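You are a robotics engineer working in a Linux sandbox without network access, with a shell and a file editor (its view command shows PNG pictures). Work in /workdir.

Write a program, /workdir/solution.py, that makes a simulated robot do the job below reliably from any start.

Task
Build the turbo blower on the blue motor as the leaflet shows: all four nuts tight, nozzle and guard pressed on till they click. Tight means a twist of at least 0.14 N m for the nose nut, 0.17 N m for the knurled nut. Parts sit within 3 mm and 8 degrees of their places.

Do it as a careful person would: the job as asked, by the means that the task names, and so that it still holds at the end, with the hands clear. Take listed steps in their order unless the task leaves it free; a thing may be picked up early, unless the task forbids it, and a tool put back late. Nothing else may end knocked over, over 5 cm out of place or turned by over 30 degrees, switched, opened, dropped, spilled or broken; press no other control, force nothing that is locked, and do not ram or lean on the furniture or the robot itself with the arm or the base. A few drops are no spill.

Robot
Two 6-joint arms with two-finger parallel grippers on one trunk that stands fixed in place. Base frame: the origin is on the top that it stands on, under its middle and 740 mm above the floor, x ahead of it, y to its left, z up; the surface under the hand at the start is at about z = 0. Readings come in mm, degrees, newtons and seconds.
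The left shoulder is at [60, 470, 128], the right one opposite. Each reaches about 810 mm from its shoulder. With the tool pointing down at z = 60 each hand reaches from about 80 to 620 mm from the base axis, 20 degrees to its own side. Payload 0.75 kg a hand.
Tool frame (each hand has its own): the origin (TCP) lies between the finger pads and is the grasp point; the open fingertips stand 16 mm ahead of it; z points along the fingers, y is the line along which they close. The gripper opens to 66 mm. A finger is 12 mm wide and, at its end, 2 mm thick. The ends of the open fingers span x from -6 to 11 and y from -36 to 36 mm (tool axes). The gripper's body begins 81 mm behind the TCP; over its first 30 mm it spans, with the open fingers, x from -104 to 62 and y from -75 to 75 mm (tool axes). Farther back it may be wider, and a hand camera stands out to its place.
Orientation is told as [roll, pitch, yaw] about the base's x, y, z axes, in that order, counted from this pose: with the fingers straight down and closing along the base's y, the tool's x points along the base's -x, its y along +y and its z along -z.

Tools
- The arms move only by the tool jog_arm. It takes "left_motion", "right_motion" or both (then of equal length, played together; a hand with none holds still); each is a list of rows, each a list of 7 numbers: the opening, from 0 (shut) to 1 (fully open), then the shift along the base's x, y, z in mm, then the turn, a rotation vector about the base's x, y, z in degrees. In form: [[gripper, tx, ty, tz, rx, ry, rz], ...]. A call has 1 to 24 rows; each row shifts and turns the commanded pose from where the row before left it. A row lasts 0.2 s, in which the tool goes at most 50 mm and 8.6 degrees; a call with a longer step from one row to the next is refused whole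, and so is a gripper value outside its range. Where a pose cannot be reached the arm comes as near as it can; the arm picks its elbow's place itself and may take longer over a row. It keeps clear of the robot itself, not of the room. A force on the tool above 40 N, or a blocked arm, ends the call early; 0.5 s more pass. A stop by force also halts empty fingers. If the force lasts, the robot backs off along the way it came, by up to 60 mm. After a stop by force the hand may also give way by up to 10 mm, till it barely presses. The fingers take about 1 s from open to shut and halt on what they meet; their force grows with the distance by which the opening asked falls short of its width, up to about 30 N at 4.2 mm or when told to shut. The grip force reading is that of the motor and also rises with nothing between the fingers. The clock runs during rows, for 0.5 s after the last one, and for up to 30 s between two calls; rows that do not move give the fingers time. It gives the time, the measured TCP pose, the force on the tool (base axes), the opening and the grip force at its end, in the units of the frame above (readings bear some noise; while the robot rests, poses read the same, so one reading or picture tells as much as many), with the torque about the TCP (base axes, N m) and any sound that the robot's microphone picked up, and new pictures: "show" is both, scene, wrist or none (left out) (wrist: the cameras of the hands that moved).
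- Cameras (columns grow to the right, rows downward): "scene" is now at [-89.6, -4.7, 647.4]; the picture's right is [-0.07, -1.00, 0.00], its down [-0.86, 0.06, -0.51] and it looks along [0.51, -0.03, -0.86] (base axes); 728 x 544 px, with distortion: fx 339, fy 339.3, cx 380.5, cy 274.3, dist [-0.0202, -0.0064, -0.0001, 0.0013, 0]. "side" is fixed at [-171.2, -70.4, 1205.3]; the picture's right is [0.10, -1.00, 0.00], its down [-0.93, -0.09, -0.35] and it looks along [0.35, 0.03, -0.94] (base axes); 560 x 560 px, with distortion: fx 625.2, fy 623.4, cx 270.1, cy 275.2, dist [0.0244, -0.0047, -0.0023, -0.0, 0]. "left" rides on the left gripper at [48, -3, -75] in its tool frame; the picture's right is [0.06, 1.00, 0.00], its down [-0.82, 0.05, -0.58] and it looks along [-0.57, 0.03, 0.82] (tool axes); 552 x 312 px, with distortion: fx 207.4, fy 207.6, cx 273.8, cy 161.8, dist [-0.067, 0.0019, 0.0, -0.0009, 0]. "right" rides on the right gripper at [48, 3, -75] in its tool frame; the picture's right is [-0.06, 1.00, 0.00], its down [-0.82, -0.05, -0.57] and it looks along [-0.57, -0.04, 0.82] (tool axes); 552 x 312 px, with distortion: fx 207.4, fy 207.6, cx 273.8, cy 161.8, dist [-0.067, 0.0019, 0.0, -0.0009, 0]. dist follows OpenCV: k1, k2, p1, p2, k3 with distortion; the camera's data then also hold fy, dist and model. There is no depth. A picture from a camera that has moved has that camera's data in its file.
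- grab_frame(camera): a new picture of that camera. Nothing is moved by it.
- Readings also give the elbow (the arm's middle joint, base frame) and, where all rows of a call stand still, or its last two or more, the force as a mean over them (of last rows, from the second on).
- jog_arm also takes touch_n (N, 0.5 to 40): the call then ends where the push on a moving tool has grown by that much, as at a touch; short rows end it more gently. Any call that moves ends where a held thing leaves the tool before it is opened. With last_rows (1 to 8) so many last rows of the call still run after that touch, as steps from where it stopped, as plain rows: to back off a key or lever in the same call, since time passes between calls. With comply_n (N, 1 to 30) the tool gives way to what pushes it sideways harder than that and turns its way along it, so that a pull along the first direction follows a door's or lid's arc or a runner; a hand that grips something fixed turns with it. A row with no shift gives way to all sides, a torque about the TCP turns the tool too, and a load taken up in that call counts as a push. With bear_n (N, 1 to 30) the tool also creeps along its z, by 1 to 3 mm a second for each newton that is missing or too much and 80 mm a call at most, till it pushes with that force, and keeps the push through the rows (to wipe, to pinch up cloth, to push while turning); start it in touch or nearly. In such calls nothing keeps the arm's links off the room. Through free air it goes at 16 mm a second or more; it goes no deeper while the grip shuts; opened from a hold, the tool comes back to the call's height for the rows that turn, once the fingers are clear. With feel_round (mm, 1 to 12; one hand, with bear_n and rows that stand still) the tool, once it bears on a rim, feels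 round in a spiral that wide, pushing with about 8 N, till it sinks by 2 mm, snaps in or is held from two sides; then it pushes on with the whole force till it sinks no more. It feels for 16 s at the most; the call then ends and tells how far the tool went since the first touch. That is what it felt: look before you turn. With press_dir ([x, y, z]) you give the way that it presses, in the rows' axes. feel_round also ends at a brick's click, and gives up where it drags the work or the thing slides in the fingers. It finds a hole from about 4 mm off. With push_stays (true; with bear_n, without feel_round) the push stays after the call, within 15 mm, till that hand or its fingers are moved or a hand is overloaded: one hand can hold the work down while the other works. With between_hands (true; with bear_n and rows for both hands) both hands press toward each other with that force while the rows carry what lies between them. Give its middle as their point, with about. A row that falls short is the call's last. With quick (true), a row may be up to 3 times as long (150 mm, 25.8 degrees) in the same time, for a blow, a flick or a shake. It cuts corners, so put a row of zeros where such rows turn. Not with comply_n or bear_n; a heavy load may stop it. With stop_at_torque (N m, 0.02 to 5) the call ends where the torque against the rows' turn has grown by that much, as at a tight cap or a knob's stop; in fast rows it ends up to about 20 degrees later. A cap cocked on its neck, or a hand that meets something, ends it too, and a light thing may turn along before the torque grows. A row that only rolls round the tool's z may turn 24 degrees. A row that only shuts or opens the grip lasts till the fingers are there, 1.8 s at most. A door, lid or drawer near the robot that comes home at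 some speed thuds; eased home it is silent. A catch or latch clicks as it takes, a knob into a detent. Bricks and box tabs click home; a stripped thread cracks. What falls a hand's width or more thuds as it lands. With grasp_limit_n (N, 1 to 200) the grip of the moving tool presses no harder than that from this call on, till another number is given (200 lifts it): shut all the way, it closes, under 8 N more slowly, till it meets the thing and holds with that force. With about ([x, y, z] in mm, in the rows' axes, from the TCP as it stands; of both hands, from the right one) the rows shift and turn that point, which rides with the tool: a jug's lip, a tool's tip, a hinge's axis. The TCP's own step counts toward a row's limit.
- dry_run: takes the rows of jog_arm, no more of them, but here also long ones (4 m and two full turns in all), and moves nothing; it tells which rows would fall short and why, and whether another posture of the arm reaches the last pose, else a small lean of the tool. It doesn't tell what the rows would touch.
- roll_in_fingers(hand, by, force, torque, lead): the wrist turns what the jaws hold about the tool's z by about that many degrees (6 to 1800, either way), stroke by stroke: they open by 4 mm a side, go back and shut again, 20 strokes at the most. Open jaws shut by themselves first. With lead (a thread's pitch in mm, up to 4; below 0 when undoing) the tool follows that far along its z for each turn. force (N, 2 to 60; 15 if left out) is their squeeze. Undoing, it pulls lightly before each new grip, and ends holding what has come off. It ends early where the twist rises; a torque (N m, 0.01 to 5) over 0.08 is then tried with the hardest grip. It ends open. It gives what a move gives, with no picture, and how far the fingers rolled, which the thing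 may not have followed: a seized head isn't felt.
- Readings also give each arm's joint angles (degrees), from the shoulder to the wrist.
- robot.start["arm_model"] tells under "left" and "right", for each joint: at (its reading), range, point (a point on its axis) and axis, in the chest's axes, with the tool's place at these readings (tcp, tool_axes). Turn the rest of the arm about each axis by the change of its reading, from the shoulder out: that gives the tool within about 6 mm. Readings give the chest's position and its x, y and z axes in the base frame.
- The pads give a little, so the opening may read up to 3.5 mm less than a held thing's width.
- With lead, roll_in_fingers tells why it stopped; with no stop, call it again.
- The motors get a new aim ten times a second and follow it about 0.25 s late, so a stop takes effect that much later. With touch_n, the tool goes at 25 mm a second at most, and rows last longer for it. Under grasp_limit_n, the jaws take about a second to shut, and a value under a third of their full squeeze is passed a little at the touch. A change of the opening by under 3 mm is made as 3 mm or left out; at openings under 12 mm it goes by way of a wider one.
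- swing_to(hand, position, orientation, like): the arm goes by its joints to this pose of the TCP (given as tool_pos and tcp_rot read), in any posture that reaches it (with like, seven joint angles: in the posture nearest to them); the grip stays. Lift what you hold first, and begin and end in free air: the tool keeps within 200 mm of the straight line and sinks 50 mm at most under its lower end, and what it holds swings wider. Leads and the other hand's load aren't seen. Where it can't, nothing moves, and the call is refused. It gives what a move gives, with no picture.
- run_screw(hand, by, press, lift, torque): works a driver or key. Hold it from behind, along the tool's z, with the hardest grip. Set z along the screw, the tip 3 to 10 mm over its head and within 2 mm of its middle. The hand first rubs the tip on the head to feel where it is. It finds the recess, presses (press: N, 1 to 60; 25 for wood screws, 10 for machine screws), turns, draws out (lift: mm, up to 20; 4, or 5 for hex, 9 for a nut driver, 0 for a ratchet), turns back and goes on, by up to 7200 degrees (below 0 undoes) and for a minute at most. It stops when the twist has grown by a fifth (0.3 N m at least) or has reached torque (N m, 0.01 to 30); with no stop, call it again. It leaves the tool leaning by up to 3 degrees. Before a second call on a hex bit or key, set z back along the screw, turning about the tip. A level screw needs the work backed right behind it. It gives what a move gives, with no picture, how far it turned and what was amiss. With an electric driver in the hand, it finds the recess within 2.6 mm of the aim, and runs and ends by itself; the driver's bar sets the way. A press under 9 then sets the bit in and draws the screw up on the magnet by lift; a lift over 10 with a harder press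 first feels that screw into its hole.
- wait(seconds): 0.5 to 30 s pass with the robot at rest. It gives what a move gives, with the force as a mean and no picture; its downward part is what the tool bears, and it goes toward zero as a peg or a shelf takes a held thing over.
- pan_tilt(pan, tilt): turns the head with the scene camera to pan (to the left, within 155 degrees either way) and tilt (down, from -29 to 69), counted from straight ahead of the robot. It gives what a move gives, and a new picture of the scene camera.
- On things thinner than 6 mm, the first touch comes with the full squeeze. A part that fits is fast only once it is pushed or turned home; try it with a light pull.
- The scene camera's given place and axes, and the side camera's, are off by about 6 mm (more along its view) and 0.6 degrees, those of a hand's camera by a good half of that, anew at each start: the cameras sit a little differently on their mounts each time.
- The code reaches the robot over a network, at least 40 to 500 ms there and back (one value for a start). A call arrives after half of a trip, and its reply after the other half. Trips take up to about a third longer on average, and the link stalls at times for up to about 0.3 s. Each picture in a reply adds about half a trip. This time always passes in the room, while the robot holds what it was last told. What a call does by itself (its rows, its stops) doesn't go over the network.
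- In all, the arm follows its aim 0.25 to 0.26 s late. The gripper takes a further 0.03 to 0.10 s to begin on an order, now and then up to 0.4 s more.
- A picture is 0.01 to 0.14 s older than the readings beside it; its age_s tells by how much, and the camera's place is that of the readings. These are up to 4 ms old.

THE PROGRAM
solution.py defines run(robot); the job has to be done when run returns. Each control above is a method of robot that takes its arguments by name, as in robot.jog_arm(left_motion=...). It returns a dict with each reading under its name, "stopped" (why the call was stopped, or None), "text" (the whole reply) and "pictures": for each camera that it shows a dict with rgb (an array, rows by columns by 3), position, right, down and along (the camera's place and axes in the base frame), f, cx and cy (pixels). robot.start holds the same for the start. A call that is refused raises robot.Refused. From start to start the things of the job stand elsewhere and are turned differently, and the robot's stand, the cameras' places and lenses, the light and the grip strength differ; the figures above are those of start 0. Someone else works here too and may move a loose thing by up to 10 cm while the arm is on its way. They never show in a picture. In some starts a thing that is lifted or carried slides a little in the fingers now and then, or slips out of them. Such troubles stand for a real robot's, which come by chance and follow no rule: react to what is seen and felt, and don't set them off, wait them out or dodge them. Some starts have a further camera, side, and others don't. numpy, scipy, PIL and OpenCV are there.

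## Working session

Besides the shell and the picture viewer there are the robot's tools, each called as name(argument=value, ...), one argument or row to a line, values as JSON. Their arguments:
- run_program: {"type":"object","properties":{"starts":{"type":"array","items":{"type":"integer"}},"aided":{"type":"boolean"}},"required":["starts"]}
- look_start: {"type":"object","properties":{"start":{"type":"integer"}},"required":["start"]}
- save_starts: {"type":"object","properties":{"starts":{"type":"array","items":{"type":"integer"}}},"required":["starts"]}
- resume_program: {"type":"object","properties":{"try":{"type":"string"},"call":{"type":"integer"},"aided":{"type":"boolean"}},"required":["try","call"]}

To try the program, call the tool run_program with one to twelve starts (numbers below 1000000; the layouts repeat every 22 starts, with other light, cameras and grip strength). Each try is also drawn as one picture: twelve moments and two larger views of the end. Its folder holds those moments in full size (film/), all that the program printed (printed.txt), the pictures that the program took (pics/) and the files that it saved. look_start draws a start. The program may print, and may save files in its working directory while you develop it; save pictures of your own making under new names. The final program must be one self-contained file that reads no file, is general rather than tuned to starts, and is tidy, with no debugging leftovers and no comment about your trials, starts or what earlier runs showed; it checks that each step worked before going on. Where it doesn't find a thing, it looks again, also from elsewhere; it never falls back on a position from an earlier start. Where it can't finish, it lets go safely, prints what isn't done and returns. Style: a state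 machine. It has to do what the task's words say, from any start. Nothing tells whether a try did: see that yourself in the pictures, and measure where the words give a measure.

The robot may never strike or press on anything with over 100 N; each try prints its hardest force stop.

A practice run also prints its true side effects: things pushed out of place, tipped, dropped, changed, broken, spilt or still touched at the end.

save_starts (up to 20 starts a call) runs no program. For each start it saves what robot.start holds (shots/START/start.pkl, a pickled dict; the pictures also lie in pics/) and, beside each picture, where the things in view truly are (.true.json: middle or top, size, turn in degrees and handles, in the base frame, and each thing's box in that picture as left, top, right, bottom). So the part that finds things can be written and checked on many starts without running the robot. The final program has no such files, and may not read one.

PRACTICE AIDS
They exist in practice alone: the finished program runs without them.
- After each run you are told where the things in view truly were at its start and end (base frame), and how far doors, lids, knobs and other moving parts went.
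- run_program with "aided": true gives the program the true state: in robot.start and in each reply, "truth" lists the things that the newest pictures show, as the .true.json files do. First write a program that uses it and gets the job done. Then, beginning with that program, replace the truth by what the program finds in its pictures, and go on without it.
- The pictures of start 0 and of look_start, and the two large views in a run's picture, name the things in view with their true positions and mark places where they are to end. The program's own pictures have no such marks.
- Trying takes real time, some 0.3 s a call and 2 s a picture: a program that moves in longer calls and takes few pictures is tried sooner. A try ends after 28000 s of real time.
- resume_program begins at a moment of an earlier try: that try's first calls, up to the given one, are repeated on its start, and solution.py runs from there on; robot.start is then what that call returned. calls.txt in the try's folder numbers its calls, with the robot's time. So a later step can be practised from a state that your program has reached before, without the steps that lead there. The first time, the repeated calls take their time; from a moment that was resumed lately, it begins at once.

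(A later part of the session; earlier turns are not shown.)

run_program(
  starts=[1,5,8,10,17,0,2,4,6,7,9,11],
  aided=true,
)

```text
start 1: the program ran to its end; ended at 672 s after 265 calls; force stops 0; side effects: none; picture: runs/028_start1/film.png
truly, at the start (base frame, mm): foil bearing middle [300.0, 197.0, 11.0], turned -122.0 degrees; thrust collar middle [467.0, 377.0, 8.0], turned -102.0 degrees; small impeller middle [276.0, 372.0, 23.0], turned -131.0 degrees; spacer sleeve middle [264.0, 52.0, 8.0], turned 65.0 degrees; diffuser vane middle [181.0, 23.0, 12.0], turned 171.0 degrees; diffuser vane middle [428.0, 5.0, 3.0], turned 80.0 degrees; diffuser vane middle [235.0, 219.0, 12.0], turned 87.0 degrees; diffuser vane middle [130.0, 176.0, 12.0], turned 89.0 degrees; diffuser vane middle [481.0, 135.0, 12.0], turned 123.0 degrees; diffuser vane middle [424.0, 74.0, 12.0], turned -97.0 degrees; diffuser vane middle [490.0, 46.0, 12.0], turned 9.0 degrees; scroll casing middle [363.0, -255.0, 35.0], turned -129.0 degrees; nose nut middle [124.0, -84.0, 10.0], turned -153.0 degrees; knurled nut middle [198.0, -56.0, 9.0], turned 124.0 degrees; knurled nut middle [73.0, -107.0, 9.0], turned 33.0 degrees; knurled nut middle [106.0, -215.0, 9.0], turned 101.0 degrees
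truly, at the end (base frame, mm): foil bearing middle [300.0, 197.0, 11.0], turned -122.0 degrees; thrust collar middle [467.0, 377.0, 8.0], turned -102.0 degrees; small impeller middle [276.0, 372.0, 23.0], turned -131.0 degrees; spacer sleeve middle [264.0, 52.0, 8.0], turned 65.0 degrees; diffuser vane middle [371.0, -39.0, 88.0], turned 73.0 degrees; diffuser vane middle [437.0, -10.0, 3.0], turned 97.0 degrees; diffuser vane middle [360.0, -83.0, 88.0], turned 23.0 degrees; diffuser vane middle [269.0, -39.0, 88.0], turned -132.0 degrees; diffuser vane middle [298.0, -3.0, 88.0], turned 176.0 degrees; diffuser vane middle [343.0, -4.0, 88.0], turned 124.0 degrees; diffuser vane middle [280.0, -83.0, 88.0], turned -81.0 degrees; scroll casing middle [363.0, -255.0, 35.0], turned -129.0 degrees; nose nut middle [124.0, -84.0, 10.0], turned -153.0 degrees; knurled nut middle [198.0, -56.0, 9.0], turned 124.0 degrees; knurled nut middle [73.0, -107.0, 9.0], turned 33.0 degrees; knurled nut middle [106.0, -215.0, 9.0], turned 101.0 degrees
end DONE left 0 built 6 calls 265 ['#185 the fingers have not closed on the diffu', '#196 the fingers have not closed on the diffu', '#208 the fingers have not closed on the diffu', '#219 the fingers have not closed on the diffu', '#234 the fingers have not closed on the diffu'] 8

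start 5: the program ran to its end; ended at 602 s after 225 calls; force stops 0; side effects: none; picture: runs/028_start5/film.png
truly, at the start (base frame, mm): foil bearing middle [219.0, 409.0, 11.0], turned 39.0 degrees; thrust collar middle [121.0, 98.0, 8.0], turned 174.0 degrees; small impeller middle [208.0, 188.0, 23.0], turned 108.0 degrees; spacer sleeve middle [445.0, 306.0, 8.0], turned 74.0 degrees; diffuser vane middle [226.0, 106.0, 12.0], turned -55.0 degrees; diffuser vane middle [282.0, 470.0, 12.0], turned 79.0 degrees; diffuser vane middle [386.0, 430.0, 3.0], turned -124.0 degrees; diffuser vane middle [434.0, 139.0, 12.0], turned 76.0 degrees; diffuser vane middle [446.0, 185.0, 12.0], turned -86.0 degrees; diffuser vane middle [420.0, -6.0, 12.0], turned 89.0 degrees; diffuser vane middle [430.0, -75.0, 12.0], turned -170.0 degrees; scroll casing middle [427.0, -431.0, 35.0], turned -86.0 degrees; nose nut middle [188.0, -415.0, 10.0], turned 59.0 degrees; knurled nut middle [222.0, 54.0, 9.0], turned 152.0 degrees; knurled nut middle [162.0, -240.0, 9.0], turned 98.0 degrees; knurled nut middle [467.0, -16.0, 9.0], turned 15.0 degrees
truly, at the end (base frame, mm): foil bearing middle [219.0, 409.0, 11.0], turned 39.0 degrees; thrust collar middle [121.0, 98.0, 8.0], turned 174.0 degrees; small impeller middle [208.0, 188.0, 23.0], turned 108.0 degrees; spacer sleeve middle [445.0, 306.0, 8.0], turned 74.0 degrees; diffuser vane middle [320.0, -52.0, 88.0], turned -30.0 degrees; diffuser vane middle [280.0, -33.0, 88.0], turned -81.0 degrees; diffuser vane middle [374.0, 433.0, 3.0], turned -91.0 degrees; diffuser vane middle [270.0, 12.0, 88.0], turned -133.0 degrees; diffuser vane middle [298.0, 47.0, 88.0], turned 177.0 degrees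; diffuser vane middle [420.0, -6.0, 12.0], turned 89.0 degrees; diffuser vane middle [361.0, -32.0, 88.0], turned 22.0 degrees; scroll casing middle [427.0, -431.0, 35.0], turned -86.0 degrees; nose nut middle [188.0, -415.0, 10.0], turned 59.0 degrees; knurled nut middle [222.0, 54.0, 9.0], turned 152.0 degrees; knurled nut middle [162.0, -240.0, 9.0], turned 98.0 degrees; knurled nut middle [467.0, -16.0, 9.0], turned 15.0 degrees
end DONE left 0 built 5 calls 225 ['#155 the fingers have not closed on the diffu', '#165 the fingers have not closed on the diffu', '#175 the fingers have not closed on the diffu', '#184 the fingers have not closed on the diffu', '#194 the fingers have not closed on the diffu'] 8

start 8: the program ran to its end; ended at 502 s after 205 calls; force stops 0; side effects: none; picture: runs/028_start8/film.png
truly, at the start (base frame, mm): foil bearing middle [431.0, 38.0, 11.0], turned 135.0 degrees; thrust collar middle [271.0, 111.0, 8.0], turned -2.0 degrees; small impeller middle [40.0, 129.0, 23.0], turned 35.0 degrees; spacer sleeve middle [387.0, -200.0, 8.0], turned 27.0 degrees; diffuser vane middle [170.0, 287.0, 12.0], turned -157.0 degrees; diffuser vane middle [394.0, 449.0, 12.0], turned 24.0 degrees; diffuser vane middle [79.0, 257.0, 12.0], turned 28.0 degrees; diffuser vane middle [421.0, 355.0, 14.0], turned -13.0 degrees; diffuser vane middle [473.0, 381.0, 12.0], turned 179.0 degrees; diffuser vane middle [527.0, -104.0, 12.0], turned 19.0 degrees; diffuser vane middle [192.0, -94.0, 12.0], turned -1.0 degrees; scroll casing middle [577.0, -232.0, 35.0], turned -76.0 degrees; nose nut middle [340.0, -234.0, 10.0], turned 19.0 degrees; knurled nut middle [263.0, -263.0, 9.0], turned -150.0 degrees; knurled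 nut middle [186.0, -191.0, 9.0], turned -72.0 degrees; knurled nut middle [355.0, -387.0, 9.0], turned -96.0 degrees
truly, at the end (base frame, mm): foil bearing middle [431.0, 38.0, 11.0], turned 135.0 degrees; thrust collar middle [271.0, 111.0, 8.0], turned -2.0 degrees; small impeller middle [40.0, 129.0, 23.0], turned 35.0 degrees; spacer sleeve middle [387.0, -200.0, 8.0], turned 27.0 degrees; diffuser vane middle [320.0, -102.0, 88.0], turned -30.0 degrees; diffuser vane middle [297.0, -3.0, 88.0], turned 176.0 degrees; diffuser vane middle [280.0, -82.0, 88.0], turned -81.0 degrees; diffuser vane middle [269.0, -39.0, 90.0], turned -132.0 degrees; diffuser vane middle [343.0, -3.0, 88.0], turned 124.0 degrees; diffuser vane middle [371.0, -39.0, 88.0], turned 73.0 degrees; diffuser vane middle [361.0, -82.0, 88.0], turned 22.0 degrees; scroll casing middle [577.0, -232.0, 35.0], turned -76.0 degrees; nose nut middle [340.0, -234.0, 10.0], turned 19.0 degrees; knurled nut middle [263.0, -263.0, 9.0], turned -150.0 degrees; knurled nut middle [186.0, -191.0, 9.0], turned -72.0 degrees; knurled nut middle [355.0, -387.0, 9.0], turned -96.0 degrees
end DONE left 0 built 7 calls 205 [] 0

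start 10: the program ran to its end; ended at 651 s after 259 calls; force stops 0; side effects: none; picture: runs/028_start10/film.png
truly, at the start (base frame, mm): foil bearing middle [239.0, -199.0, 11.0], turned -22.0 degrees; thrust collar middle [243.0, 82.0, 8.0], turned -71.0 degrees; small impeller middle [116.0, 287.0, 23.0], turned 38.0 degrees; spacer sleeve middle [135.0, -121.0, 8.0], turned -172.0 degrees; diffuser vane middle [277.0, 149.0, 12.0], turned 122.0 degrees; diffuser vane middle [181.0, 44.0, 12.0], turned -164.0 degrees; diffuser vane middle [431.0, -85.0, 12.0], turned -80.0 degrees; diffuser vane middle [464.0, 145.0, 12.0], turned -100.0 degrees; diffuser vane middle [311.0, -3.0, 12.0], turned 0.0 degrees; diffuser vane middle [197.0, -53.0, 12.0], turned -101.0 degrees; diffuser vane middle [518.0, -124.0, 12.0], turned -46.0 degrees; scroll casing middle [556.0, -290.0, 35.0], turned 55.0 degrees; nose nut middle [308.0, -235.0, 10.0], turned 144.0 degrees; knurled nut middle [326.0, -440.0, 9.0], turned 27.0 degrees; knurled nut middle [179.0, -195.0, 9.0], turned -22.0 degrees; knurled nut middle [413.0, -500.0, 9.0], turned 57.0 degrees
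truly, at the end (base frame, mm): foil bearing middle [239.0, -199.0, 11.0], turned -22.0 degrees; thrust collar middle [243.0, 82.0, 8.0], turned -71.0 degrees; small impeller middle [116.0, 287.0, 23.0], turned 38.0 degrees; spacer sleeve middle [135.0, -121.0, 8.0], turned -172.0 degrees; diffuser vane middle [343.0, -53.0, 88.0], turned 125.0 degrees; diffuser vane middle [371.0, -88.0, 88.0], turned 73.0 degrees; diffuser vane middle [269.0, -88.0, 88.0], turned -133.0 degrees; diffuser vane middle [280.0, -132.0, 88.0], turned -81.0 degrees; diffuser vane middle [320.0, -152.0, 88.0], turned -30.0 degrees; diffuser vane middle [360.0, -132.0, 88.0], turned 22.0 degrees; diffuser vane middle [297.0, -53.0, 88.0], turned 176.0 degrees; scroll casing middle [556.0, -290.0, 35.0], turned 55.0 degrees; nose nut middle [308.0, -235.0, 10.0], turned 144.0 degrees; knurled nut middle [326.0, -440.0, 9.0], turned 27.0 degrees; knurled nut middle [179.0, -195.0, 9.0], turned -22.0 degrees; knurled nut middle [413.0, -500.0, 9.0], turned 57.0 degrees
end DONE left 0 built 7 calls 259 [] 0

start 17: the program ran to its end; ended at 656 s after 274 calls; force stops 0; side effects: none; picture: runs/028_start17/film.png
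truly, at the start (base frame, mm): foil bearing middle [189.0, 333.0, 11.0], turned 126.0 degrees; thrust collar middle [361.0, 53.0, 8.0], turned 72.0 degrees; small impeller middle [393.0, 383.0, 23.0], turned 17.0 degrees; spacer sleeve middle [374.0, -14.0, 8.0], turned 153.0 degrees; diffuser vane middle [129.0, 250.0, 12.0], turned -73.0 degrees; diffuser vane middle [256.0, 150.0, 12.0], turned 163.0 degrees; diffuser vane middle [219.0, 46.0, 12.0], turned 16.0 degrees; diffuser vane middle [172.0, 139.0, 12.0], turned -6.0 degrees; diffuser vane middle [157.0, -75.0, 12.0], turned 133.0 degrees; diffuser vane middle [100.0, -80.0, 12.0], turned 63.0 degrees; diffuser vane middle [101.0, -143.0, 12.0], turned 86.0 degrees; scroll casing middle [406.0, -222.0, 35.0], turned 11.0 degrees; nose nut middle [251.0, 90.0, 10.0], turned -74.0 degrees; knurled nut middle [188.0, -509.0, 9.0], turned -61.0 degrees; knurled nut middle [253.0, -255.0, 9.0], turned 69.0 degrees; knurled nut middle [428.0, -445.0, 9.0], turned -55.0 degrees
truly, at the end (base frame, mm): foil bearing middle [189.0, 333.0, 11.0], turned 126.0 degrees; thrust collar middle [361.0, 53.0, 8.0], turned 72.0 degrees; small impeller middle [393.0, 383.0, 23.0], turned 17.0 degrees; spacer sleeve middle [374.0, -14.0, 8.0], turned 153.0 degrees; diffuser vane middle [248.0, -3.0, 88.0], turned 176.0 degrees; diffuser vane middle [220.0, -38.0, 88.0], turned -133.0 degrees; diffuser vane middle [270.0, -102.0, 88.0], turned -30.0 degrees; diffuser vane middle [293.0, -4.0, 88.0], turned 124.0 degrees; diffuser vane middle [229.0, -82.0, 88.0], turned -81.0 degrees; diffuser vane middle [321.0, -38.0, 88.0], turned 73.0 degrees; diffuser vane middle [311.0, -82.0, 88.0], turned 21.0 degrees; scroll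 casing middle [406.0, -222.0, 35.0], turned 11.0 degrees; nose nut middle [251.0, 90.0, 10.0], turned -74.0 degrees; knurled nut middle [188.0, -509.0, 9.0], turned -61.0 degrees; knurled nut middle [253.0, -255.0, 9.0], turned 69.0 degrees; knurled nut middle [428.0, -445.0, 9.0], turned -55.0 degrees
end DONE left 0 built 7 calls 274 ['#146 the vane does not go into its slot'] 1

start 0: the program ran to its end; ended at 524 s after 200 calls; force stops 0; side effects: none; picture: runs/028_start0/film.png
truly, at the start (base frame, mm): foil bearing middle [425.0, 78.0, 11.0], turned -8.0 degrees; thrust collar middle [321.0, 387.0, 8.0], turned 58.0 degrees; small impeller middle [230.0, 233.0, 23.0], turned 158.0 degrees; spacer sleeve middle [196.0, -67.0, 8.0], turned -18.0 degrees; diffuser vane middle [303.0, 62.0, 12.0], turned 120.0 degrees; diffuser vane middle [298.0, 180.0, 12.0], turned 89.0 degrees; diffuser vane middle [221.0, 117.0, 12.0], turned 32.0 degrees; diffuser vane middle [358.0, 457.0, 12.0], turned 52.0 degrees; diffuser vane middle [317.0, 266.0, 12.0], turned 115.0 degrees; diffuser vane middle [288.0, 119.0, 12.0], turned 63.0 degrees; diffuser vane middle [429.0, 279.0, 12.0], turned -137.0 degrees; scroll casing middle [380.0, -275.0, 35.0], turned 177.0 degrees; nose nut middle [131.0, 197.0, 10.0], turned -84.0 degrees; knurled nut middle [223.0, -298.0, 9.0], turned -41.0 degrees; knurled nut middle [262.0, -202.0, 9.0], turned -178.0 degrees; knurled nut middle [108.0, -344.0, 9.0], turned 106.0 degrees
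truly, at the end (base frame, mm): foil bearing middle [425.0, 78.0, 11.0], turned -8.0 degrees; thrust collar middle [321.0, 387.0, 8.0], turned 58.0 degrees; small impeller middle [247.0, 314.0, 23.0], turned 161.0 degrees; spacer sleeve middle [196.0, -67.0, 8.0], turned -18.0 degrees; diffuser vane middle [371.0, -38.0, 88.0], turned 72.0 degrees; diffuser vane middle [298.0, -3.0, 88.0], turned 176.0 degrees; diffuser vane middle [320.0, -102.0, 88.0], turned -30.0 degrees; diffuser vane middle [279.0, -82.0, 88.0], turned -81.0 degrees; diffuser vane middle [342.0, -3.0, 88.0], turned 124.0 degrees; diffuser vane middle [269.0, -39.0, 88.0], turned -132.0 degrees; diffuser vane middle [360.0, -82.0, 88.0], turned 22.0 degrees; scroll casing middle [380.0, -275.0, 35.0], turned 177.0 degrees; nose nut middle [131.0, 197.0, 10.0], turned -84.0 degrees; knurled nut middle [223.0, -298.0, 9.0], turned -41.0 degrees; knurled nut middle [262.0, -202.0, 9.0], turned -178.0 degrees; knurled nut middle [108.0, -344.0, 9.0], turned 106.0 degrees
end DONE left 0 built 7 calls 200 [] 0

start 2: the program ran to its end; ended at 516 s after 194 calls; force stops 0; side effects: none; picture: runs/028_start2/film.png
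truly, at the start (base frame, mm): foil bearing middle [191.0, 250.0, 11.0], turned -141.0 degrees; thrust collar middle [276.0, 487.0, 8.0], turned 101.0 degrees; small impeller middle [-37.0, 239.0, 23.0], turned 121.0 degrees; spacer sleeve middle [467.0, 223.0, 8.0], turned 94.0 degrees; diffuser vane middle [269.0, 176.0, 12.0], turned -146.0 degrees; diffuser vane middle [398.0, 163.0, 12.0], turned -48.0 degrees; diffuser vane middle [391.0, 346.0, 12.0], turned 109.0 degrees; diffuser vane middle [241.0, 341.0, 12.0], turned -61.0 degrees; diffuser vane middle [462.0, 464.0, 12.0], turned -180.0 degrees; diffuser vane middle [92.0, 44.0, 12.0], turned -143.0 degrees; diffuser vane middle [348.0, 170.0, 12.0], turned 146.0 degrees; scroll casing middle [386.0, -131.0, 35.0], turned 80.0 degrees; nose nut middle [338.0, -301.0, 10.0], turned 150.0 degrees; knurled nut middle [158.0, -306.0, 9.0], turned 104.0 degrees; knurled nut middle [144.0, -127.0, 9.0], turned -35.0 degrees; knurled nut middle [202.0, -113.0, 9.0], turned 161.0 degrees
truly, at the end (base frame, mm): foil bearing middle [191.0, 250.0, 11.0], turned -141.0 degrees; thrust collar middle [276.0, 487.0, 8.0], turned 101.0 degrees; small impeller middle [-37.0, 239.0, 23.0], turned 121.0 degrees; spacer sleeve middle [467.0, 223.0, 8.0], turned 94.0 degrees; diffuser vane middle [270.0, -2.0, 88.0], turned -30.0 degrees; diffuser vane middle [311.0, 17.0, 88.0], turned 21.0 degrees; diffuser vane middle [229.0, 18.0, 88.0], turned -81.0 degrees; diffuser vane middle [321.0, 62.0, 88.0], turned 73.0 degrees; diffuser vane middle [219.0, 62.0, 88.0], turned -133.0 degrees; diffuser vane middle [247.0, 97.0, 88.0], turned 176.0 degrees; diffuser vane middle [292.0, 97.0, 88.0], turned 124.0 degrees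; scroll casing middle [386.0, -131.0, 35.0], turned 80.0 degrees; nose nut middle [338.0, -301.0, 10.0], turned 150.0 degrees; knurled nut middle [158.0, -306.0, 9.0], turned 104.0 degrees; knurled nut middle [144.0, -127.0, 9.0], turned -35.0 degrees; knurled nut middle [202.0, -113.0, 9.0], turned 161.0 degrees
end DONE left 0 built 7 calls 194 [] 0

start 4: the program ran to its end; ended at 526 s after 243 calls; force stops 0; side effects: none; picture: runs/028_start4/film.png
truly, at the start (base frame, mm): foil bearing middle [84.0, 69.0, 11.0], turned -32.0 degrees; thrust collar middle [319.0, 236.0, 8.0], turned 124.0 degrees; small impeller middle [265.0, 326.0, 23.0], turned -25.0 degrees; spacer sleeve middle [451.0, 230.0, 8.0], turned -16.0 degrees; diffuser vane middle [297.0, 116.0, 12.0], turned 74.0 degrees; diffuser vane middle [491.0, 319.0, 12.0], turned 113.0 degrees; diffuser vane middle [173.0, 36.0, 12.0], turned 155.0 degrees; diffuser vane middle [260.0, 413.0, 12.0], turned 148.0 degrees; diffuser vane middle [264.0, 201.0, 12.0], turned 70.0 degrees; diffuser vane middle [456.0, 137.0, 12.0], turned -124.0 degrees; diffuser vane middle [444.0, -16.0, 12.0], turned -165.0 degrees; scroll casing middle [464.0, -204.0, 35.0], turned -122.0 degrees; nose nut middle [213.0, 92.0, 10.0], turned 52.0 degrees; knurled nut middle [225.0, -140.0, 9.0], turned 144.0 degrees; knurled nut middle [399.0, -378.0, 9.0], turned -33.0 degrees; knurled nut middle [332.0, -389.0, 9.0], turned 159.0 degrees
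truly, at the end (base frame, mm): foil bearing middle [84.0, 69.0, 11.0], turned -32.0 degrees; thrust collar middle [319.0, 236.0, 8.0], turned 124.0 degrees; small impeller middle [265.0, 326.0, 23.0], turned -25.0 degrees; spacer sleeve middle [451.0, 230.0, 8.0], turned -16.0 degrees; diffuser vane middle [361.0, -33.0, 88.0], turned 21.0 degrees; diffuser vane middle [343.0, 47.0, 88.0], turned 124.0 degrees; diffuser vane middle [280.0, -33.0, 88.0], turned -82.0 degrees; diffuser vane middle [371.0, 12.0, 88.0], turned 72.0 degrees; diffuser vane middle [269.0, 11.0, 88.0], turned -133.0 degrees; diffuser vane middle [298.0, 47.0, 88.0], turned 176.0 degrees; diffuser vane middle [320.0, -52.0, 88.0], turned -30.0 degrees; scroll casing middle [464.0, -204.0, 35.0], turned -122.0 degrees; nose nut middle [213.0, 92.0, 10.0], turned 52.0 degrees; knurled nut middle [225.0, -140.0, 9.0], turned 144.0 degrees; knurled nut middle [399.0, -378.0, 9.0], turned -33.0 degrees; knurled nut middle [332.0, -389.0, 9.0], turned 159.0 degrees
end DONE left 0 built 7 calls 243 ['#137 the vane does not go into its slot'] 1

start 6: the program ran to its end; ended at 988 s after 377 calls; force stops 0; side effects: none; picture: runs/028_start6/film.png
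truly, at the start (base frame, mm): foil bearing middle [249.0, 278.0, 11.0], turned -38.0 degrees; thrust collar middle [246.0, 107.0, 8.0], turned -90.0 degrees; small impeller middle [161.0, 341.0, 23.0], turned -61.0 degrees; spacer sleeve middle [409.0, -108.0, 8.0], turned -15.0 degrees; diffuser vane middle [419.0, 276.0, 12.0], turned -154.0 degrees; diffuser vane middle [276.0, 6.0, 12.0], turned 127.0 degrees; diffuser vane middle [182.0, 31.0, 12.0], turned -132.0 degrees; diffuser vane middle [90.0, 136.0, 12.0], turned -22.0 degrees; diffuser vane middle [391.0, -67.0, 12.0], turned -103.0 degrees; diffuser vane middle [413.0, 125.0, 12.0], turned 155.0 degrees; diffuser vane middle [135.0, -92.0, 12.0], turned 99.0 degrees; scroll casing middle [447.0, -355.0, 35.0], turned 87.0 degrees; nose nut middle [93.0, -205.0, 10.0], turned 94.0 degrees; knurled nut middle [324.0, -328.0, 9.0], turned 18.0 degrees; knurled nut middle [269.0, -241.0, 9.0], turned 119.0 degrees; knurled nut middle [266.0, -437.0, 9.0], turned 128.0 degrees
truly, at the end (base frame, mm): foil bearing middle [249.0, 278.0, 11.0], turned -38.0 degrees; thrust collar middle [246.0, 107.0, 8.0], turned -90.0 degrees; small impeller middle [161.0, 341.0, 23.0], turned -61.0 degrees; spacer sleeve middle [409.0, -108.0, 8.0], turned -15.0 degrees; diffuser vane middle [230.0, -133.0, 88.0], turned -81.0 degrees; diffuser vane middle [270.0, -152.0, 88.0], turned -30.0 degrees; diffuser vane middle [321.0, -89.0, 88.0], turned 74.0 degrees; diffuser vane middle [247.0, -53.0, 88.0], turned 176.0 degrees; diffuser vane middle [219.0, -88.0, 88.0], turned -132.0 degrees; diffuser vane middle [293.0, -53.0, 88.0], turned 124.0 degrees; diffuser vane middle [311.0, -132.0, 88.0], turned 22.0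 degrees; scroll casing middle [447.0, -355.0, 35.0], turned 87.0 degrees; nose nut middle [93.0, -205.0, 10.0], turned 94.0 degrees; knurled nut middle [324.0, -328.0, 9.0], turned 18.0 degrees; knurled nut middle [269.0, -241.0, 9.0], turned 119.0 degrees; knurled nut middle [266.0, -437.0, 9.0], turned 128.0 degrees
end DONE left 0 built 7 calls 377 ['#268 the vane does not go into its slot', '#291 the vane does not go into its slot', '#324 the vane does not go into its slot', '#346 the vane does not go into its slot'] 4

start 7: the program ran to its end; ended at 599 s after 236 calls; force stops 0; side effects: none; picture: runs/028_start7/film.png
truly, at the start (base frame, mm): foil bearing middle [261.0, 557.0, 11.0], turned -8.0 degrees; thrust collar middle [20.0, 152.0, 8.0], turned -140.0 degrees; small impeller middle [264.0, 276.0, 23.0], turned -68.0 degrees; spacer sleeve middle [519.0, 107.0, 8.0], turned 37.0 degrees; diffuser vane middle [483.0, 131.0, 12.0], turned -109.0 degrees; diffuser vane middle [372.0, 198.0, 12.0], turned -26.0 degrees; diffuser vane middle [213.0, 389.0, 12.0], turned -131.0 degrees; diffuser vane middle [111.0, 158.0, 12.0], turned 166.0 degrees; diffuser vane middle [201.0, 185.0, 12.0], turned 162.0 degrees; diffuser vane middle [453.0, 305.0, 12.0], turned -131.0 degrees; diffuser vane middle [330.0, -68.0, 12.0], turned 12.0 degrees; scroll casing middle [467.0, -124.0, 35.0], turned -163.0 degrees; nose nut middle [461.0, 66.0, 10.0], turned -45.0 degrees; knurled nut middle [46.0, -79.0, 9.0], turned 115.0 degrees; knurled nut middle [218.0, 133.0, 9.0], turned 111.0 degrees; knurled nut middle [175.0, 78.0, 9.0], turned -134.0 degrees
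truly, at the end (base frame, mm): foil bearing middle [261.0, 557.0, 11.0], turned -8.0 degrees; thrust collar middle [20.0, 152.0, 8.0], turned -140.0 degrees; small impeller middle [264.0, 276.0, 23.0], turned -68.0 degrees; spacer sleeve middle [519.0, 107.0, 8.0], turned 37.0 degrees; diffuser vane middle [371.0, 111.0, 88.0], turned 73.0 degrees; diffuser vane middle [320.0, 48.0, 88.0], turned -30.0 degrees; diffuser vane middle [269.0, 111.0, 88.0], turned -132.0 degrees; diffuser vane middle [279.0, 67.0, 88.0], turned -81.0 degrees; diffuser vane middle [297.0, 147.0, 88.0], turned 176.0 degrees; diffuser vane middle [361.0, 67.0, 88.0], turned 21.0 degrees; diffuser vane middle [342.0, 147.0, 88.0], turned 124.0 degrees; scroll casing middle [467.0, -124.0, 35.0], turned -163.0 degrees; nose nut middle [461.0, 66.0, 10.0], turned -45.0 degrees; knurled nut middle [46.0, -79.0, 9.0], turned 115.0 degrees; knurled nut middle [218.0, 133.0, 9.0], turned 111.0 degrees; knurled nut middle [175.0, 78.0, 9.0], turned -134.0 degrees
end DONE left 0 built 7 calls 236 [] 0

start 9: the program ran to its end; ended at 648 s after 274 calls; force stops 0; side effects: none; picture: runs/028_start9/film.png
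truly, at the start (base frame, mm): foil bearing middle [213.0, 319.0, 11.0], turned 113.0 degrees; thrust collar middle [113.0, 261.0, 8.0], turned 132.0 degrees; small impeller middle [281.0, 455.0, 23.0], turned -149.0 degrees; spacer sleeve middle [37.0, 272.0, 8.0], turned -107.0 degrees; diffuser vane middle [296.0, 244.0, 12.0], turned -175.0 degrees; diffuser vane middle [471.0, 121.0, 12.0], turned -73.0 degrees; diffuser vane middle [289.0, 287.0, 12.0], turned 128.0 degrees; diffuser vane middle [420.0, 501.0, 12.0], turned -143.0 degrees; diffuser vane middle [278.0, 179.0, 12.0], turned -80.0 degrees; diffuser vane middle [466.0, 294.0, 12.0], turned 158.0 degrees; diffuser vane middle [418.0, 18.0, 12.0], turned 122.0 degrees; scroll casing middle [528.0, -199.0, 35.0], turned 151.0 degrees; nose nut middle [214.0, 115.0, 10.0], turned 157.0 degrees; knurled nut middle [380.0, -225.0, 9.0], turned 178.0 degrees; knurled nut middle [274.0, -330.0, 9.0], turned -141.0 degrees; knurled nut middle [219.0, -6.0, 9.0], turned -87.0 degrees
truly, at the end (base frame, mm): foil bearing middle [213.0, 319.0, 11.0], turned 113.0 degrees; thrust collar middle [113.0, 261.0, 8.0], turned 132.0 degrees; small impeller middle [281.0, 455.0, 23.0], turned -149.0 degrees; spacer sleeve middle [37.0, 272.0, 8.0], turned -107.0 degrees; diffuser vane middle [269.0, 61.0, 88.0], turned -133.0 degrees; diffuser vane middle [279.0, 17.0, 88.0], turned -81.0 degrees; diffuser vane middle [371.0, 62.0, 88.0], turned 73.0 degrees; diffuser vane middle [297.0, 97.0, 88.0], turned 176.0 degrees; diffuser vane middle [342.0, 97.0, 88.0], turned 124.0 degrees; diffuser vane middle [360.0, 18.0, 88.0], turned 23.0 degrees; diffuser vane middle [425.0, 33.0, 3.0], turned 119.0 degrees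; scroll casing middle [528.0, -199.0, 35.0], turned 151.0 degrees; nose nut middle [214.0, 115.0, 10.0], turned 157.0 degrees; knurled nut middle [380.0, -225.0, 9.0], turned 178.0 degrees; knurled nut middle [274.0, -330.0, 9.0], turned -141.0 degrees; knurled nut middle [219.0, -6.0, 9.0], turned -87.0 degrees
end DONE left 0 built 6 calls 274 ['#201 the fingers have not closed on the diffu', '#211 the fingers have not closed on the diffu', '#222 the fingers have not closed on the diffu', '#229 the diffuser vane cannot be gripped wher', '#244 the fingers have not closed on the diffu'] 8

start 11: the program ran to its end; ended at 532 s after 199 calls; force stops 0; side effects: none; picture: runs/028_start11/film.png
truly, at the start (base frame, mm): foil bearing middle [250.0, 452.0, 11.0], turned 117.0 degrees; thrust collar middle [98.0, 285.0, 8.0], turned 51.0 degrees; small impeller middle [253.0, 317.0, 23.0], turned -93.0 degrees; spacer sleeve middle [139.0, 19.0, 8.0], turned 136.0 degrees; diffuser vane middle [427.0, 436.0, 12.0], turned -136.0 degrees; diffuser vane middle [278.0, 199.0, 12.0], turned -138.0 degrees; diffuser vane middle [481.0, 490.0, 12.0], turned -94.0 degrees; diffuser vane middle [531.0, 422.0, 12.0], turned -148.0 degrees; diffuser vane middle [146.0, 281.0, 12.0], turned -87.0 degrees; diffuser vane middle [462.0, 67.0, 12.0], turned -14.0 degrees; diffuser vane middle [392.0, 157.0, 12.0], turned -38.0 degrees; scroll casing middle [284.0, -225.0, 35.0], turned -104.0 degrees; nose nut middle [205.0, -370.0, 10.0], turned 51.0 degrees; knurled nut middle [110.0, -260.0, 9.0], turned -23.0 degrees; knurled nut middle [195.0, -78.0, 9.0], turned -133.0 degrees; knurled nut middle [395.0, -91.0, 9.0], turned -109.0 degrees
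truly, at the end (base frame, mm): foil bearing middle [250.0, 452.0, 11.0], turned 117.0 degrees; thrust collar middle [98.0, 285.0, 8.0], turned 51.0 degrees; small impeller middle [253.0, 317.0, 23.0], turned -93.0 degrees; spacer sleeve middle [139.0, 19.0, 8.0], turned 136.0 degrees; diffuser vane middle [361.0, 17.0, 88.0], turned 22.0 degrees; diffuser vane middle [279.0, 18.0, 88.0], turned -82.0 degrees; diffuser vane middle [297.0, 97.0, 88.0], turned 176.0 degrees; diffuser vane middle [343.0, 97.0, 88.0], turned 124.0 degrees; diffuser vane middle [269.0, 62.0, 88.0], turned -132.0 degrees; diffuser vane middle [371.0, 61.0, 88.0], turned 73.0 degrees; diffuser vane middle [320.0, -2.0, 88.0], turned -29.0 degrees; scroll casing middle [284.0, -225.0, 35.0], turned -104.0 degrees; nose nut middle [205.0, -370.0, 10.0], turned 51.0 degrees; knurled nut middle [110.0, -260.0, 9.0], turned -23.0 degrees; knurled nut middle [195.0, -78.0, 9.0], turned -133.0 degrees; knurled nut middle [395.0, -91.0, 9.0], turned -109.0 degrees
end DONE left 0 built 7 calls 199 [] 0
```

```bash
cd /workdir && cat src/d_parts.py src/e_arm.py
```

```text
# ---------------------------------------------------------------- the motor and its parts

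PLATE_HEIGHT, PLATE_RADIUS, RECESS_RADIUS = 82.5, 92.8, 31.8
SHAFT_STEP, SHAFT_TOP, STUD_TOP, SLOT_DEPTH = 3.2, 72.5, 53.0, 6.5  # over and under the plate's top
CASING_SEAT, LUG_TOP, INLET_TOP = 1.5, 38.0, 70.0
STUDS = [shift(*80 * spokes(angle)) for angle in (35, 140, -75)]
SLOTS = [pose(rz(13 + i * 360 / 7)) @ pose(rz(60), (52, 0, 0)) for i in range(7)]
SLOT_EDGES = Edges.join([outline_edges(wedge(15.3, 1.85, 4.9, 3, 12), DARK).moved(slot) for slot in SLOTS])
PLATE = Drawing(Edges.join([SLOT_EDGES, Edges.circle(PLATE_RADIUS, 0, GREY, 4), Edges.circle(RECESS_RADIUS, 0, ANY, 3)]))

UPRIGHT, LYING, FLIPPED = np.eye(3), ry(90), ry(180)


def drum(radius, bottom, top, top_radius=None):
    ring = spokes(np.linspace(0, 360, 12 if radius < 15 else 24, endpoint=False))
    return np.concatenate([radius * ring + bottom * UP, (top_radius or radius) * ring + top * UP])


def block(x, y, z):
    return np.array([(a, b, c) for a in x for b in y for c in z], float)


class Kind:
    """A sort of part, with its origin in the middle of its underside.
    hulls: convex pieces of it; the fingers close on the first, where it is `width` wide, at the height `tips`.
    rests: the ways it can lie on the bench. Either end of a reversible part may be its top."""

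    def __init__(self, name, paint, shape, hulls, width, tips, rests=(UPRIGHT,), reversible=False, round_=True):
        self.name, self.paint, self.shape, self.hulls = name, paint, shape, hulls
        self.width, self.tips, self.rests, self.reversible, self.round = width, tips, rests, reversible, round_
        self.points = np.concatenate(hulls)
        self.height, self.radius = self.points[:, 2].max(), norm(self.points[:, :2]).max()
        self.middle = 0.5 * self.height * UP

    def resting(self, rotation, x=0.0, y=0.0):
        """The pose in which it lies on the bench, so turned, with its middle over x, y."""
        middle = rotation @ self.middle
        return pose(rotation, (x - middle[0], y - middle[1], -(self.points @ rotation[2]).min()))


def tube(radius, bore, height, cue, bottom=0.0):
    return Turned([(bore, bottom), (radius, bottom), (radius, height), (bore, height)],
                  [(radius, height, ANY), (radius, bottom, cue), (bore, height, DARK), (bore, bottom, DARK)], [(1, cue)])


def casing_shape():
    body = Turned([(24.6, 21), (69.9, 0), (69.9, 20.6), (58, 42), (28, 42), (28, INLET_TOP), (24.6, INLET_TOP)],
                  [(28, INLET_TOP, ANY), (24.6, INLET_TOP, DARK), (69.9, 20.6, GREY, True)], step=2.5)
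    lug = Turned([(4.5, 0), (10, 0), (10, LUG_TOP), (4.5, LUG_TOP)], [(10, LUG_TOP, ANY), (4.5, LUG_TOP, DARK)])
    return Group([(body, np.eye(4))] + [(lug, stud) for stud in STUDS])


def nose_shape():
    dome = [(9.7 * np.cos(a), 11.5 + 14.9 * np.sin(a)) for a in np.radians([25, 50, 70, 90])]
    return Turned([(3.5, 0), (9.95, 0), (9.95, 12.5)] + dome + [(0, 12), (3.5, 12)], [(9.95, 0, ORANGE, True), (3.5, 0, DARK)],
                  [(i, ORANGE) for i in range(1, 6)], 1.2)


VANE_SHAPE, SEATED_VANE_SHAPE = (Prism(wedge(15, 1.55, 4.3, 3, 12.2), bottom, 23.6, ORANGE) for bottom in (0, SLOT_DEPTH))

BEARING = Kind("foil bearing", Paint.BRASS, tube(13, 6.4, 22, BRASS), [drum(13, 0, 22)], 26, 14,
               (UPRIGHT, LYING), reversible=True)
COLLAR = Kind("thrust collar", Paint.BLACK,
              Turned([(6.4, 0), (18, 0), (18, 5.2), (10.9, 5.2), (10.9, 15.6), (6.4, 15.6)],
                     [(18, 0, DARK), (18, 5.2, ANY), (10.9, 15.6, ANY), (10.9, 5.2, ANY), (6.4, 15.6, DARK)], [(1, DARK)]),
              [drum(11, 5, 15.6), drum(18, 0, 5.2)], 22, 8.5)
VANE = Kind("diffuser vane", Paint.ORANGE, VANE_SHAPE, [np.concatenate([VANE_SHAPE.low, VANE_SHAPE.high])], 8, 12,
            (UPRIGHT, ry(-6) @ rx(90)), reversible=True, round_=False)
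IMPELLER = Kind("impeller", Paint.SILVER,
                Turned([(3.7, 0), (36.2, 0), (36.2, 4.4), (7, 20), (7, 44.6), (3.7, 44.6)],
                       [(36.2, 4.4, GREY), (3.7, 44.6, DARK), (7, 44.6, ANY)]),
                [drum(7, 30, 44.6), drum(36.2, 0, 5), drum(36, 5, 32, 22)], 14, 36.5)
SLEEVE = Kind("spacer sleeve", Paint.SILVER, tube(8, 3.65, 14.6, ANY), [drum(8, 0, 14.6)], 16, 6.5,
              (UPRIGHT, LYING), reversible=True)
NOSE_NUT = Kind("nose nut", Paint.RED, nose_shape(), [np.concatenate([drum(10, 0, 15), drum(7.5, 21, 26.3, 2)])], 20, 6.5,
                (UPRIGHT, LYING))
CASING = Kind("scroll casing", Paint.SILVER, casing_shape(),
              [drum(28, 42, INLET_TOP), drum(70, 0, 21), drum(66, 21, 44, 54), block((-88, 5), (-66, -41), (22, 48))]
              + [carry(stud, drum(10, 0, LUG_TOP)) for stud in STUDS], 56, 49, round_=False)
KNURLED_NUT = Kind("knurled nut", Paint.BRASS, tube(11.75, 4.05, 17.7, BRASS, 4.8), [drum(11.8, 4.8, 17.7), drum(8, 0, 4.8)],
                   23.5, 9.5, (UPRIGHT, LYING))
NOZZLE = Kind("nozzle", Paint.BLACK,
              Turned([(21.6, 0), (24, 0), (24, 9.5), (28.1, 9.5), (29.7, 35), (26.7, 35)],
                     [(29.7, 35, DARK, True), (26.7, 35, DARK), (28.1, 9.5, DARK, True), (21.6, 0.3, ANY)]),
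              [drum(28, 9, 35, 29.7), drum(24, 0, 9)], 58, 22)
GUARD = Kind("guard", Paint.YELLOW,
             Turned([(0, 0), (33, 0), (33, 9), (7.5, 9), (7.5, 23.6), (0, 23.6)],
                    [(33, 0, BRASS), (33, 9, BRASS, True), (7.5, 23.6, ANY)], [(1, BRASS)]),
             [drum(7.5, 9, 23.6), drum(33, 0, 9)], 15, 13)
KINDS = [BEARING, COLLAR, VANE, IMPELLER, SLEEVE, NOSE_NUT, CASING, KNURLED_NUT, NOZZLE, GUARD]


class Thing:
    """A part somewhere in the base frame, resting on a level. clarity: how well it was seen, in pixels a millimetre."""

    def __init__(self, kind, frame, level=0.0):
        self.kind, self.pose, self.level = kind, frame, level
        self.clarity, self.moves, self.failed_grips = 0.0, 0, []

    @property
    def middle(self):
        return carry(self.pose, self.kind.middle)

    @property
    def hulls(self):
        return [carry(self.pose, hull) for hull in self.kind.hulls]

    @property
    def upright(self):
        return self.pose[2, 2] > 0.9


# ---------------------------------------------------------------- an arm

SHOULDERS = {"left": np.array([60.0, 470.0, 128.0]), "right": np.array([60.0, -470.0, 128.0])}
MIRROR = {"left": np.array([-1, 1, 1, -1, 1, -1]), "right": np.ones(6)}
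UPPER_ARM, FOREARM, HAND = np.array([60.0, 0.0, 300.0]), 300.0, 199.7
JOINT_LOW, JOINT_HIGH = np.array([-120, -85, 25, -120, 15, -166]), np.array([120, 66, 166, 120, 117, 166])
FRICTION = np.array([0.15, 1.12, 0.35, 0.12, 0.2, 0.18])  # degrees by which each joint trails its aim
TURNAROUND = np.array([0.05, 0.1, 0.15, 0.1, 0.1, 0.1])  # travel over which that allowance changes sides
SAG = np.array([0, 2.45, 0.9, 0, 0, 0])  # degrees for each metre of lever
FULL_OPENING = 66.0
FINGERTIPS = np.array([3, 0, 14.0])  # in the tool's frame
FINGER_LINES = np.array([(8.51, 0.11, 16), (-1.64, -0.08, 16), (-18.31, 4.56, -30), (13.21, 13.67, -10.32)])


def about(axis, angles):
    return Rotation.from_rotvec(np.multiply.outer(angles, np.eye(3)[axis]), degrees=True).as_matrix()


def chain(side, joints):
    """The elbow, the wrist and the tool's pose at these joint angles (one set or many)."""
    q = np.moveaxis(joints * MIRROR[side], -1, 0)
    upper = about(2, q[0]) @ about(1, q[1])
    fore = upper @ about(1, q[2])
    tool = np.zeros((*fore.shape[:-2], 4, 4))
    tool[..., :3, :3] = fore @ about(2, q[3]) @ about(1, q[4]) @ about(2, q[5])
    elbow = SHOULDERS[side] + upper @ UPPER_ARM
    wrist = elbow + FOREARM * fore[..., 2]
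    tool[..., :3, 3], tool[..., 3, 3] = wrist + HAND * tool[..., :3, 2], 1
    return elbow, wrist, tool


def forward(side, joints):
    return chain(side, joints)[2]


def inverse(side, tool):
    """Joint angles with the elbow up; for a pose that is too far, those of the stretched arm."""
    wrist = tool[..., :3, 3] - HAND * tool[..., :3, 2] - SHOULDERS[side]
    upper, crank = norm(UPPER_ARM), np.arctan2(UPPER_ARM[0], UPPER_ARM[2])
    bend = np.arccos(np.clip((norm(wrist) ** 2 - upper ** 2 - FOREARM ** 2) / (2 * upper * FOREARM), -1, 1))
    waist = np.degrees(np.arctan2(wrist[..., 1], wrist[..., 0]))
    shoulder = np.degrees(np.arctan2(norm(wrist[..., :2]), wrist[..., 2]) - crank
                          - np.arctan2(FOREARM * np.sin(bend), upper + FOREARM * np.cos(bend)))
    elbow = np.degrees(bend + crank)
    m = np.swapaxes(about(2, waist) @ about(1, shoulder + elbow), -1, -2) @ tool[..., :3, :3]
    hand = np.degrees([np.arctan2(m[..., 1, 2], m[..., 0, 2]), np.arccos(np.clip(m[..., 2, 2], -1, 1)),
                       np.arctan2(m[..., 2, 1], -m[..., 2, 0])])
    return np.stack([waist, shoulder, elbow, *hand], -1) * MIRROR[side]


def finger_edges(width):
    """The outline of both fingers as the hand's camera sees it, in the tool's frame."""
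    parts = []
    for flip in (np.array([1, 1, 1]), np.array([1, -1, 1])):
        near, far, far_root, near_root = (FINGER_LINES + (0, width / 2, 0)) * flip
        parts += [Edges.line(far, far + 0.75 * (far_root - far), (-1, -1, 0) * flip, DARK, 1.5),
                  Edges.line(near, near_root, flip, DARK, 1.8), Edges.line(near, far, (0, -1, 1) * flip, DARK, 2.0)]
    return Edges.join(parts)


def finger_hulls(width):
    near, far, far_root, near_root = FINGER_LINES + (0, width / 2, 0)
    corners = np.array([near, far, far + 1.9 * (far_root - far), near + 2.4 * (near_root - near),
                        (30, width / 2 + 28, -50), (-30, width / 2 + 28, -70)])
    return [corners, corners * (1, -1, 1)]


class Halted(Exception):
    """A move ended early."""


class Arm:
    """One arm. Poses are true ones: the readings, corrected by the joints' zero errors once those are known."""

    def __init__(self, robot, side):
        self.robot, self.side = robot, side
        self.offsets = np.zeros(6)
        self.lean, self.trim = np.zeros(6), np.zeros(6)
        self.snapped = False
        self.read(robot.start)
        self.nominal_mount = inv(self.reading) @ View(robot.start["pictures"][side]).pose
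        self.mount = self.nominal_mount
        self.opening = FULL_OPENING
        self.squeeze = None
        self.aim, self.goal, self.aim_known = self.reading, self.joints, False
        self.first_view = self.view(robot.start)

    def read(self, reply):
        roll, pitch, yaw = reply[self.side + "_tcp_rot"]
        self.reading = pose(rz(yaw) @ ry(pitch) @ rx(roll) @ DOWN, reply[self.side + "_tool_pos"])
        self.joints = inverse(self.side, self.reading)
        self.width = reply[self.side + "_gripper_width"]
        self.reply = reply
        self.snapped |= "snap" in str(reply.get("heard")) or "click" in str(reply.get("heard"))

    @property
    def tool(self):
        return self.tool_at(self.joints)

    @property
    def aimed(self):
        """The pose that the arm was last sent to."""
        return self.tool_at(self.goal - self.trim)

    @property
    def hulls(self):
        elbow, wrist, tool = chain(self.side, self.joints + self.offsets)
        cube = block(*[(-42, 42)] * 3)
        hand = carry(tool, np.concatenate([block((-20, 20), (-50, 50), (20,)), block((-115, 65), (-82, 82), (-70, -135))]))
        return [np.concatenate(ends) for ends in ((cube + SHOULDERS[self.side], cube + elbow), (cube + elbow, cube + wrist),
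                                                  (cube + wrist, hand))]

    def tool_at(self, joints):
        return forward(self.side, joints + self.offsets)

    def solve(self, tools):
        return inverse(self.side, tools) - self.offsets

    def strain(self, tools):
        """How awkward each pose is for the arm: 0 for an easy one, infinite for one that it cannot take."""
        joints = self.solve(tools)
        room = np.minimum(joints - JOINT_LOW, JOINT_HIGH - joints)
        room[..., 2] = np.minimum(room[..., 2], joints[..., 2] + self.offsets[2] - JOINT_LOW[2])
        near_limit = np.clip(1 - room / (10, 8, 22, 40, 12, 16), 0, 1)
        return np.where((room > 0).all(-1), near_limit ** 2 @ (1, 1, 2, 1, 1, 1), np.inf)

    def aim_for(self, joints):
        """The pose to command so that the soft joints come to rest at these angles, coming from the last goal."""
        self.lean = np.clip(self.lean + (joints - self.goal) / TURNAROUND, -1, 1)
        self.goal = joints
        elbow, _, tool = chain(self.side, joints)
        reach = [norm((point - SHOULDERS[self.side])[:2]) for point in (tool[:3, 3], elbow)]
        levers = np.array([0, reach[0], reach[0] - np.sign(joints[1] + 11.3) * reach[1], 0, 0, 0]) / 1000
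        return forward(self.side, joints + FRICTION * self.lean - SAG * levers)

    def row(self, step=np.zeros(6)):
        return [float(np.clip((self.opening + 0.8) / 67.3, 0, 1)) if 0 < self.opening < 65 else float(self.opening > 0),
                *map(float, step)]

    def send(self, rows, look=False, **options):
        """Play rows; if they end early or the robot moves the aim itself, start afresh from the measured pose."""
        if self.squeeze:
            options["grasp_limit_n"], self.squeeze = self.squeeze, None
        while rows:
            now, rows = rows[:24], rows[24:]
            self.read(self.robot.jog_arm(**{self.side + "_motion": now}, **options,
                                         show="wrist" if look and not rows else "none"))
            reason = self.reply["stopped"] or ("out of reach" if "out of reach" in self.reply["text"] else None)
            if reason or "bear_n" in options:
                self.forget_aim()
            if reason and "feel_round" not in options:
                raise Halted(reason)
        return self.view(self.reply) if look else None

    def forget_aim(self):
        self.aim, self.goal, self.aim_known = self.reading, self.joints, False
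        self.lean, self.trim = np.zeros(6), np.zeros(6)

    def fix_aim(self):
        """In free air, give the arm an absolute aim, so that it is known again."""
        self.aim = self.aim_for(self.joints)
        yaw, pitch, roll = Rotation.from_matrix(self.aim[:3, :3] @ DOWN).as_euler("ZYX", degrees=True)
        self.read(self.robot.swing_to(hand=self.side, position=self.aim[:3, 3].tolist(),
                                      orientation=[float(roll), float(pitch), float(yaw)],
                                      like=list(self.reply[self.side + "_joint angles"])))
        self.aim_known = True

    def follow(self, path, rest=1, openings=None, **options):
        """Go through these joint angles, one to a row."""
        rows = []
        for joints, self.opening in zip(path, [self.opening] * len(path) if openings is None else openings):
            aim = self.aim_for(joints)
            step = np.r_[aim[:3, 3] - self.aim[:3, 3], turn_vector(aim[:3, :3] @ self.aim[:3, :3].T)]
            count = int(max(norm(step[:3]) / 49, norm(step[3:]) / 8.5)) + 1
            rows += [self.row(step / count)] * count
            self.aim = aim
        return self.send(rows + [self.row()] * rest, **options)

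    def slide(self, stops, pace=12.0, **options):
        """Go straight to a pose nearby, or through several, by pace mm a row, keeping the trim that settle has found."""
        tools = [self.aimed]
        for stop in np.reshape(stops, (-1, 4, 4)):
            start, step = tools[-1], untwist(inv(tools[-1]) @ stop)
            count = int(max(norm(step[:3]) / pace, norm(step[3:]) / 5)) + 1
            tools += [start @ twist(step * (i + 1) / count) for i in range(count)]
        return self.follow(self.solve(np.array(tools[1:])) + self.trim, **options)

    def settle(self, tool, point, across, along=1.0, tries=6):
        """Nudge the arm till a point of the tool's frame is where that pose puts it, across and along the vertical."""
        for attempt in range(tries + 1):
            miss = carry(tool, point) - carry(self.tool, point)
            askew = norm(turn_vector(inv(self.tool) @ tool)) > 0.9
            if (norm(miss[:2]) < across and abs(miss[2]) < along and not askew) or attempt == tries:
                return miss
            if attempt and norm(miss) > 9:
                raise Halted("the %s arm does not come to its aim" % self.side)
            miss[2] *= abs(miss[2]) > 0.7 * along
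            change = self.solve(tool if askew else shift(*miss) @ self.tool) - self.joints
            self.trim = self.trim + change
            self.follow([self.goal + change])

    def relax(self):
        """Aim at the place where the arm is, so that it does not creep on."""
        if self.lean[:5].any() or self.trim.any():
            self.goal, self.lean, self.trim = self.joints, np.zeros(6), np.zeros(6)
            self.follow([self.joints], rest=0)

    def roll(self, angle, pace=23.0, **options):
        """Turn the last joint alone, about the tool's z."""
        count = int(abs(angle) / pace) + 1
        rows = [self.row(np.r_[0, 0, 0, self.aim[:3, 2] * angle / count])] * count
        self.aim = self.aim @ pose(rz(angle))
        self.goal = self.goal + np.eye(6)[5] * angle * MIRROR[self.side]
        return self.send(rows + [self.row()], **options)

    @property
    def rolled(self):
        return self.goal[5] * MIRROR[self.side][5]

    @property
    def twist(self):
        """The torque that works against a roll about the tool's z."""
        return float(-self.reading[:3, 2] @ self.reply[self.side + "_torque"])

    def grip(self, opening, squeeze=None, **options):
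        if not self.aim_known:
            self.fix_aim()
        self.opening, self.squeeze = opening, squeeze
        return self.send([self.row()] * 3, **options)

    def view(self, reply):
        view = View(reply["pictures"][self.side])
        view.joints = inverse(self.side, view.pose @ inv(self.nominal_mount))
        view.tool = self.tool_at(view.joints)
        view.pose = view.tool @ self.mount
        view.covered = view.cover([carry(view.tool, hull) for hull in finger_hulls(self.width)], 3)
        return view

    def look(self):
        return self.send([self.row()], look=True)
```

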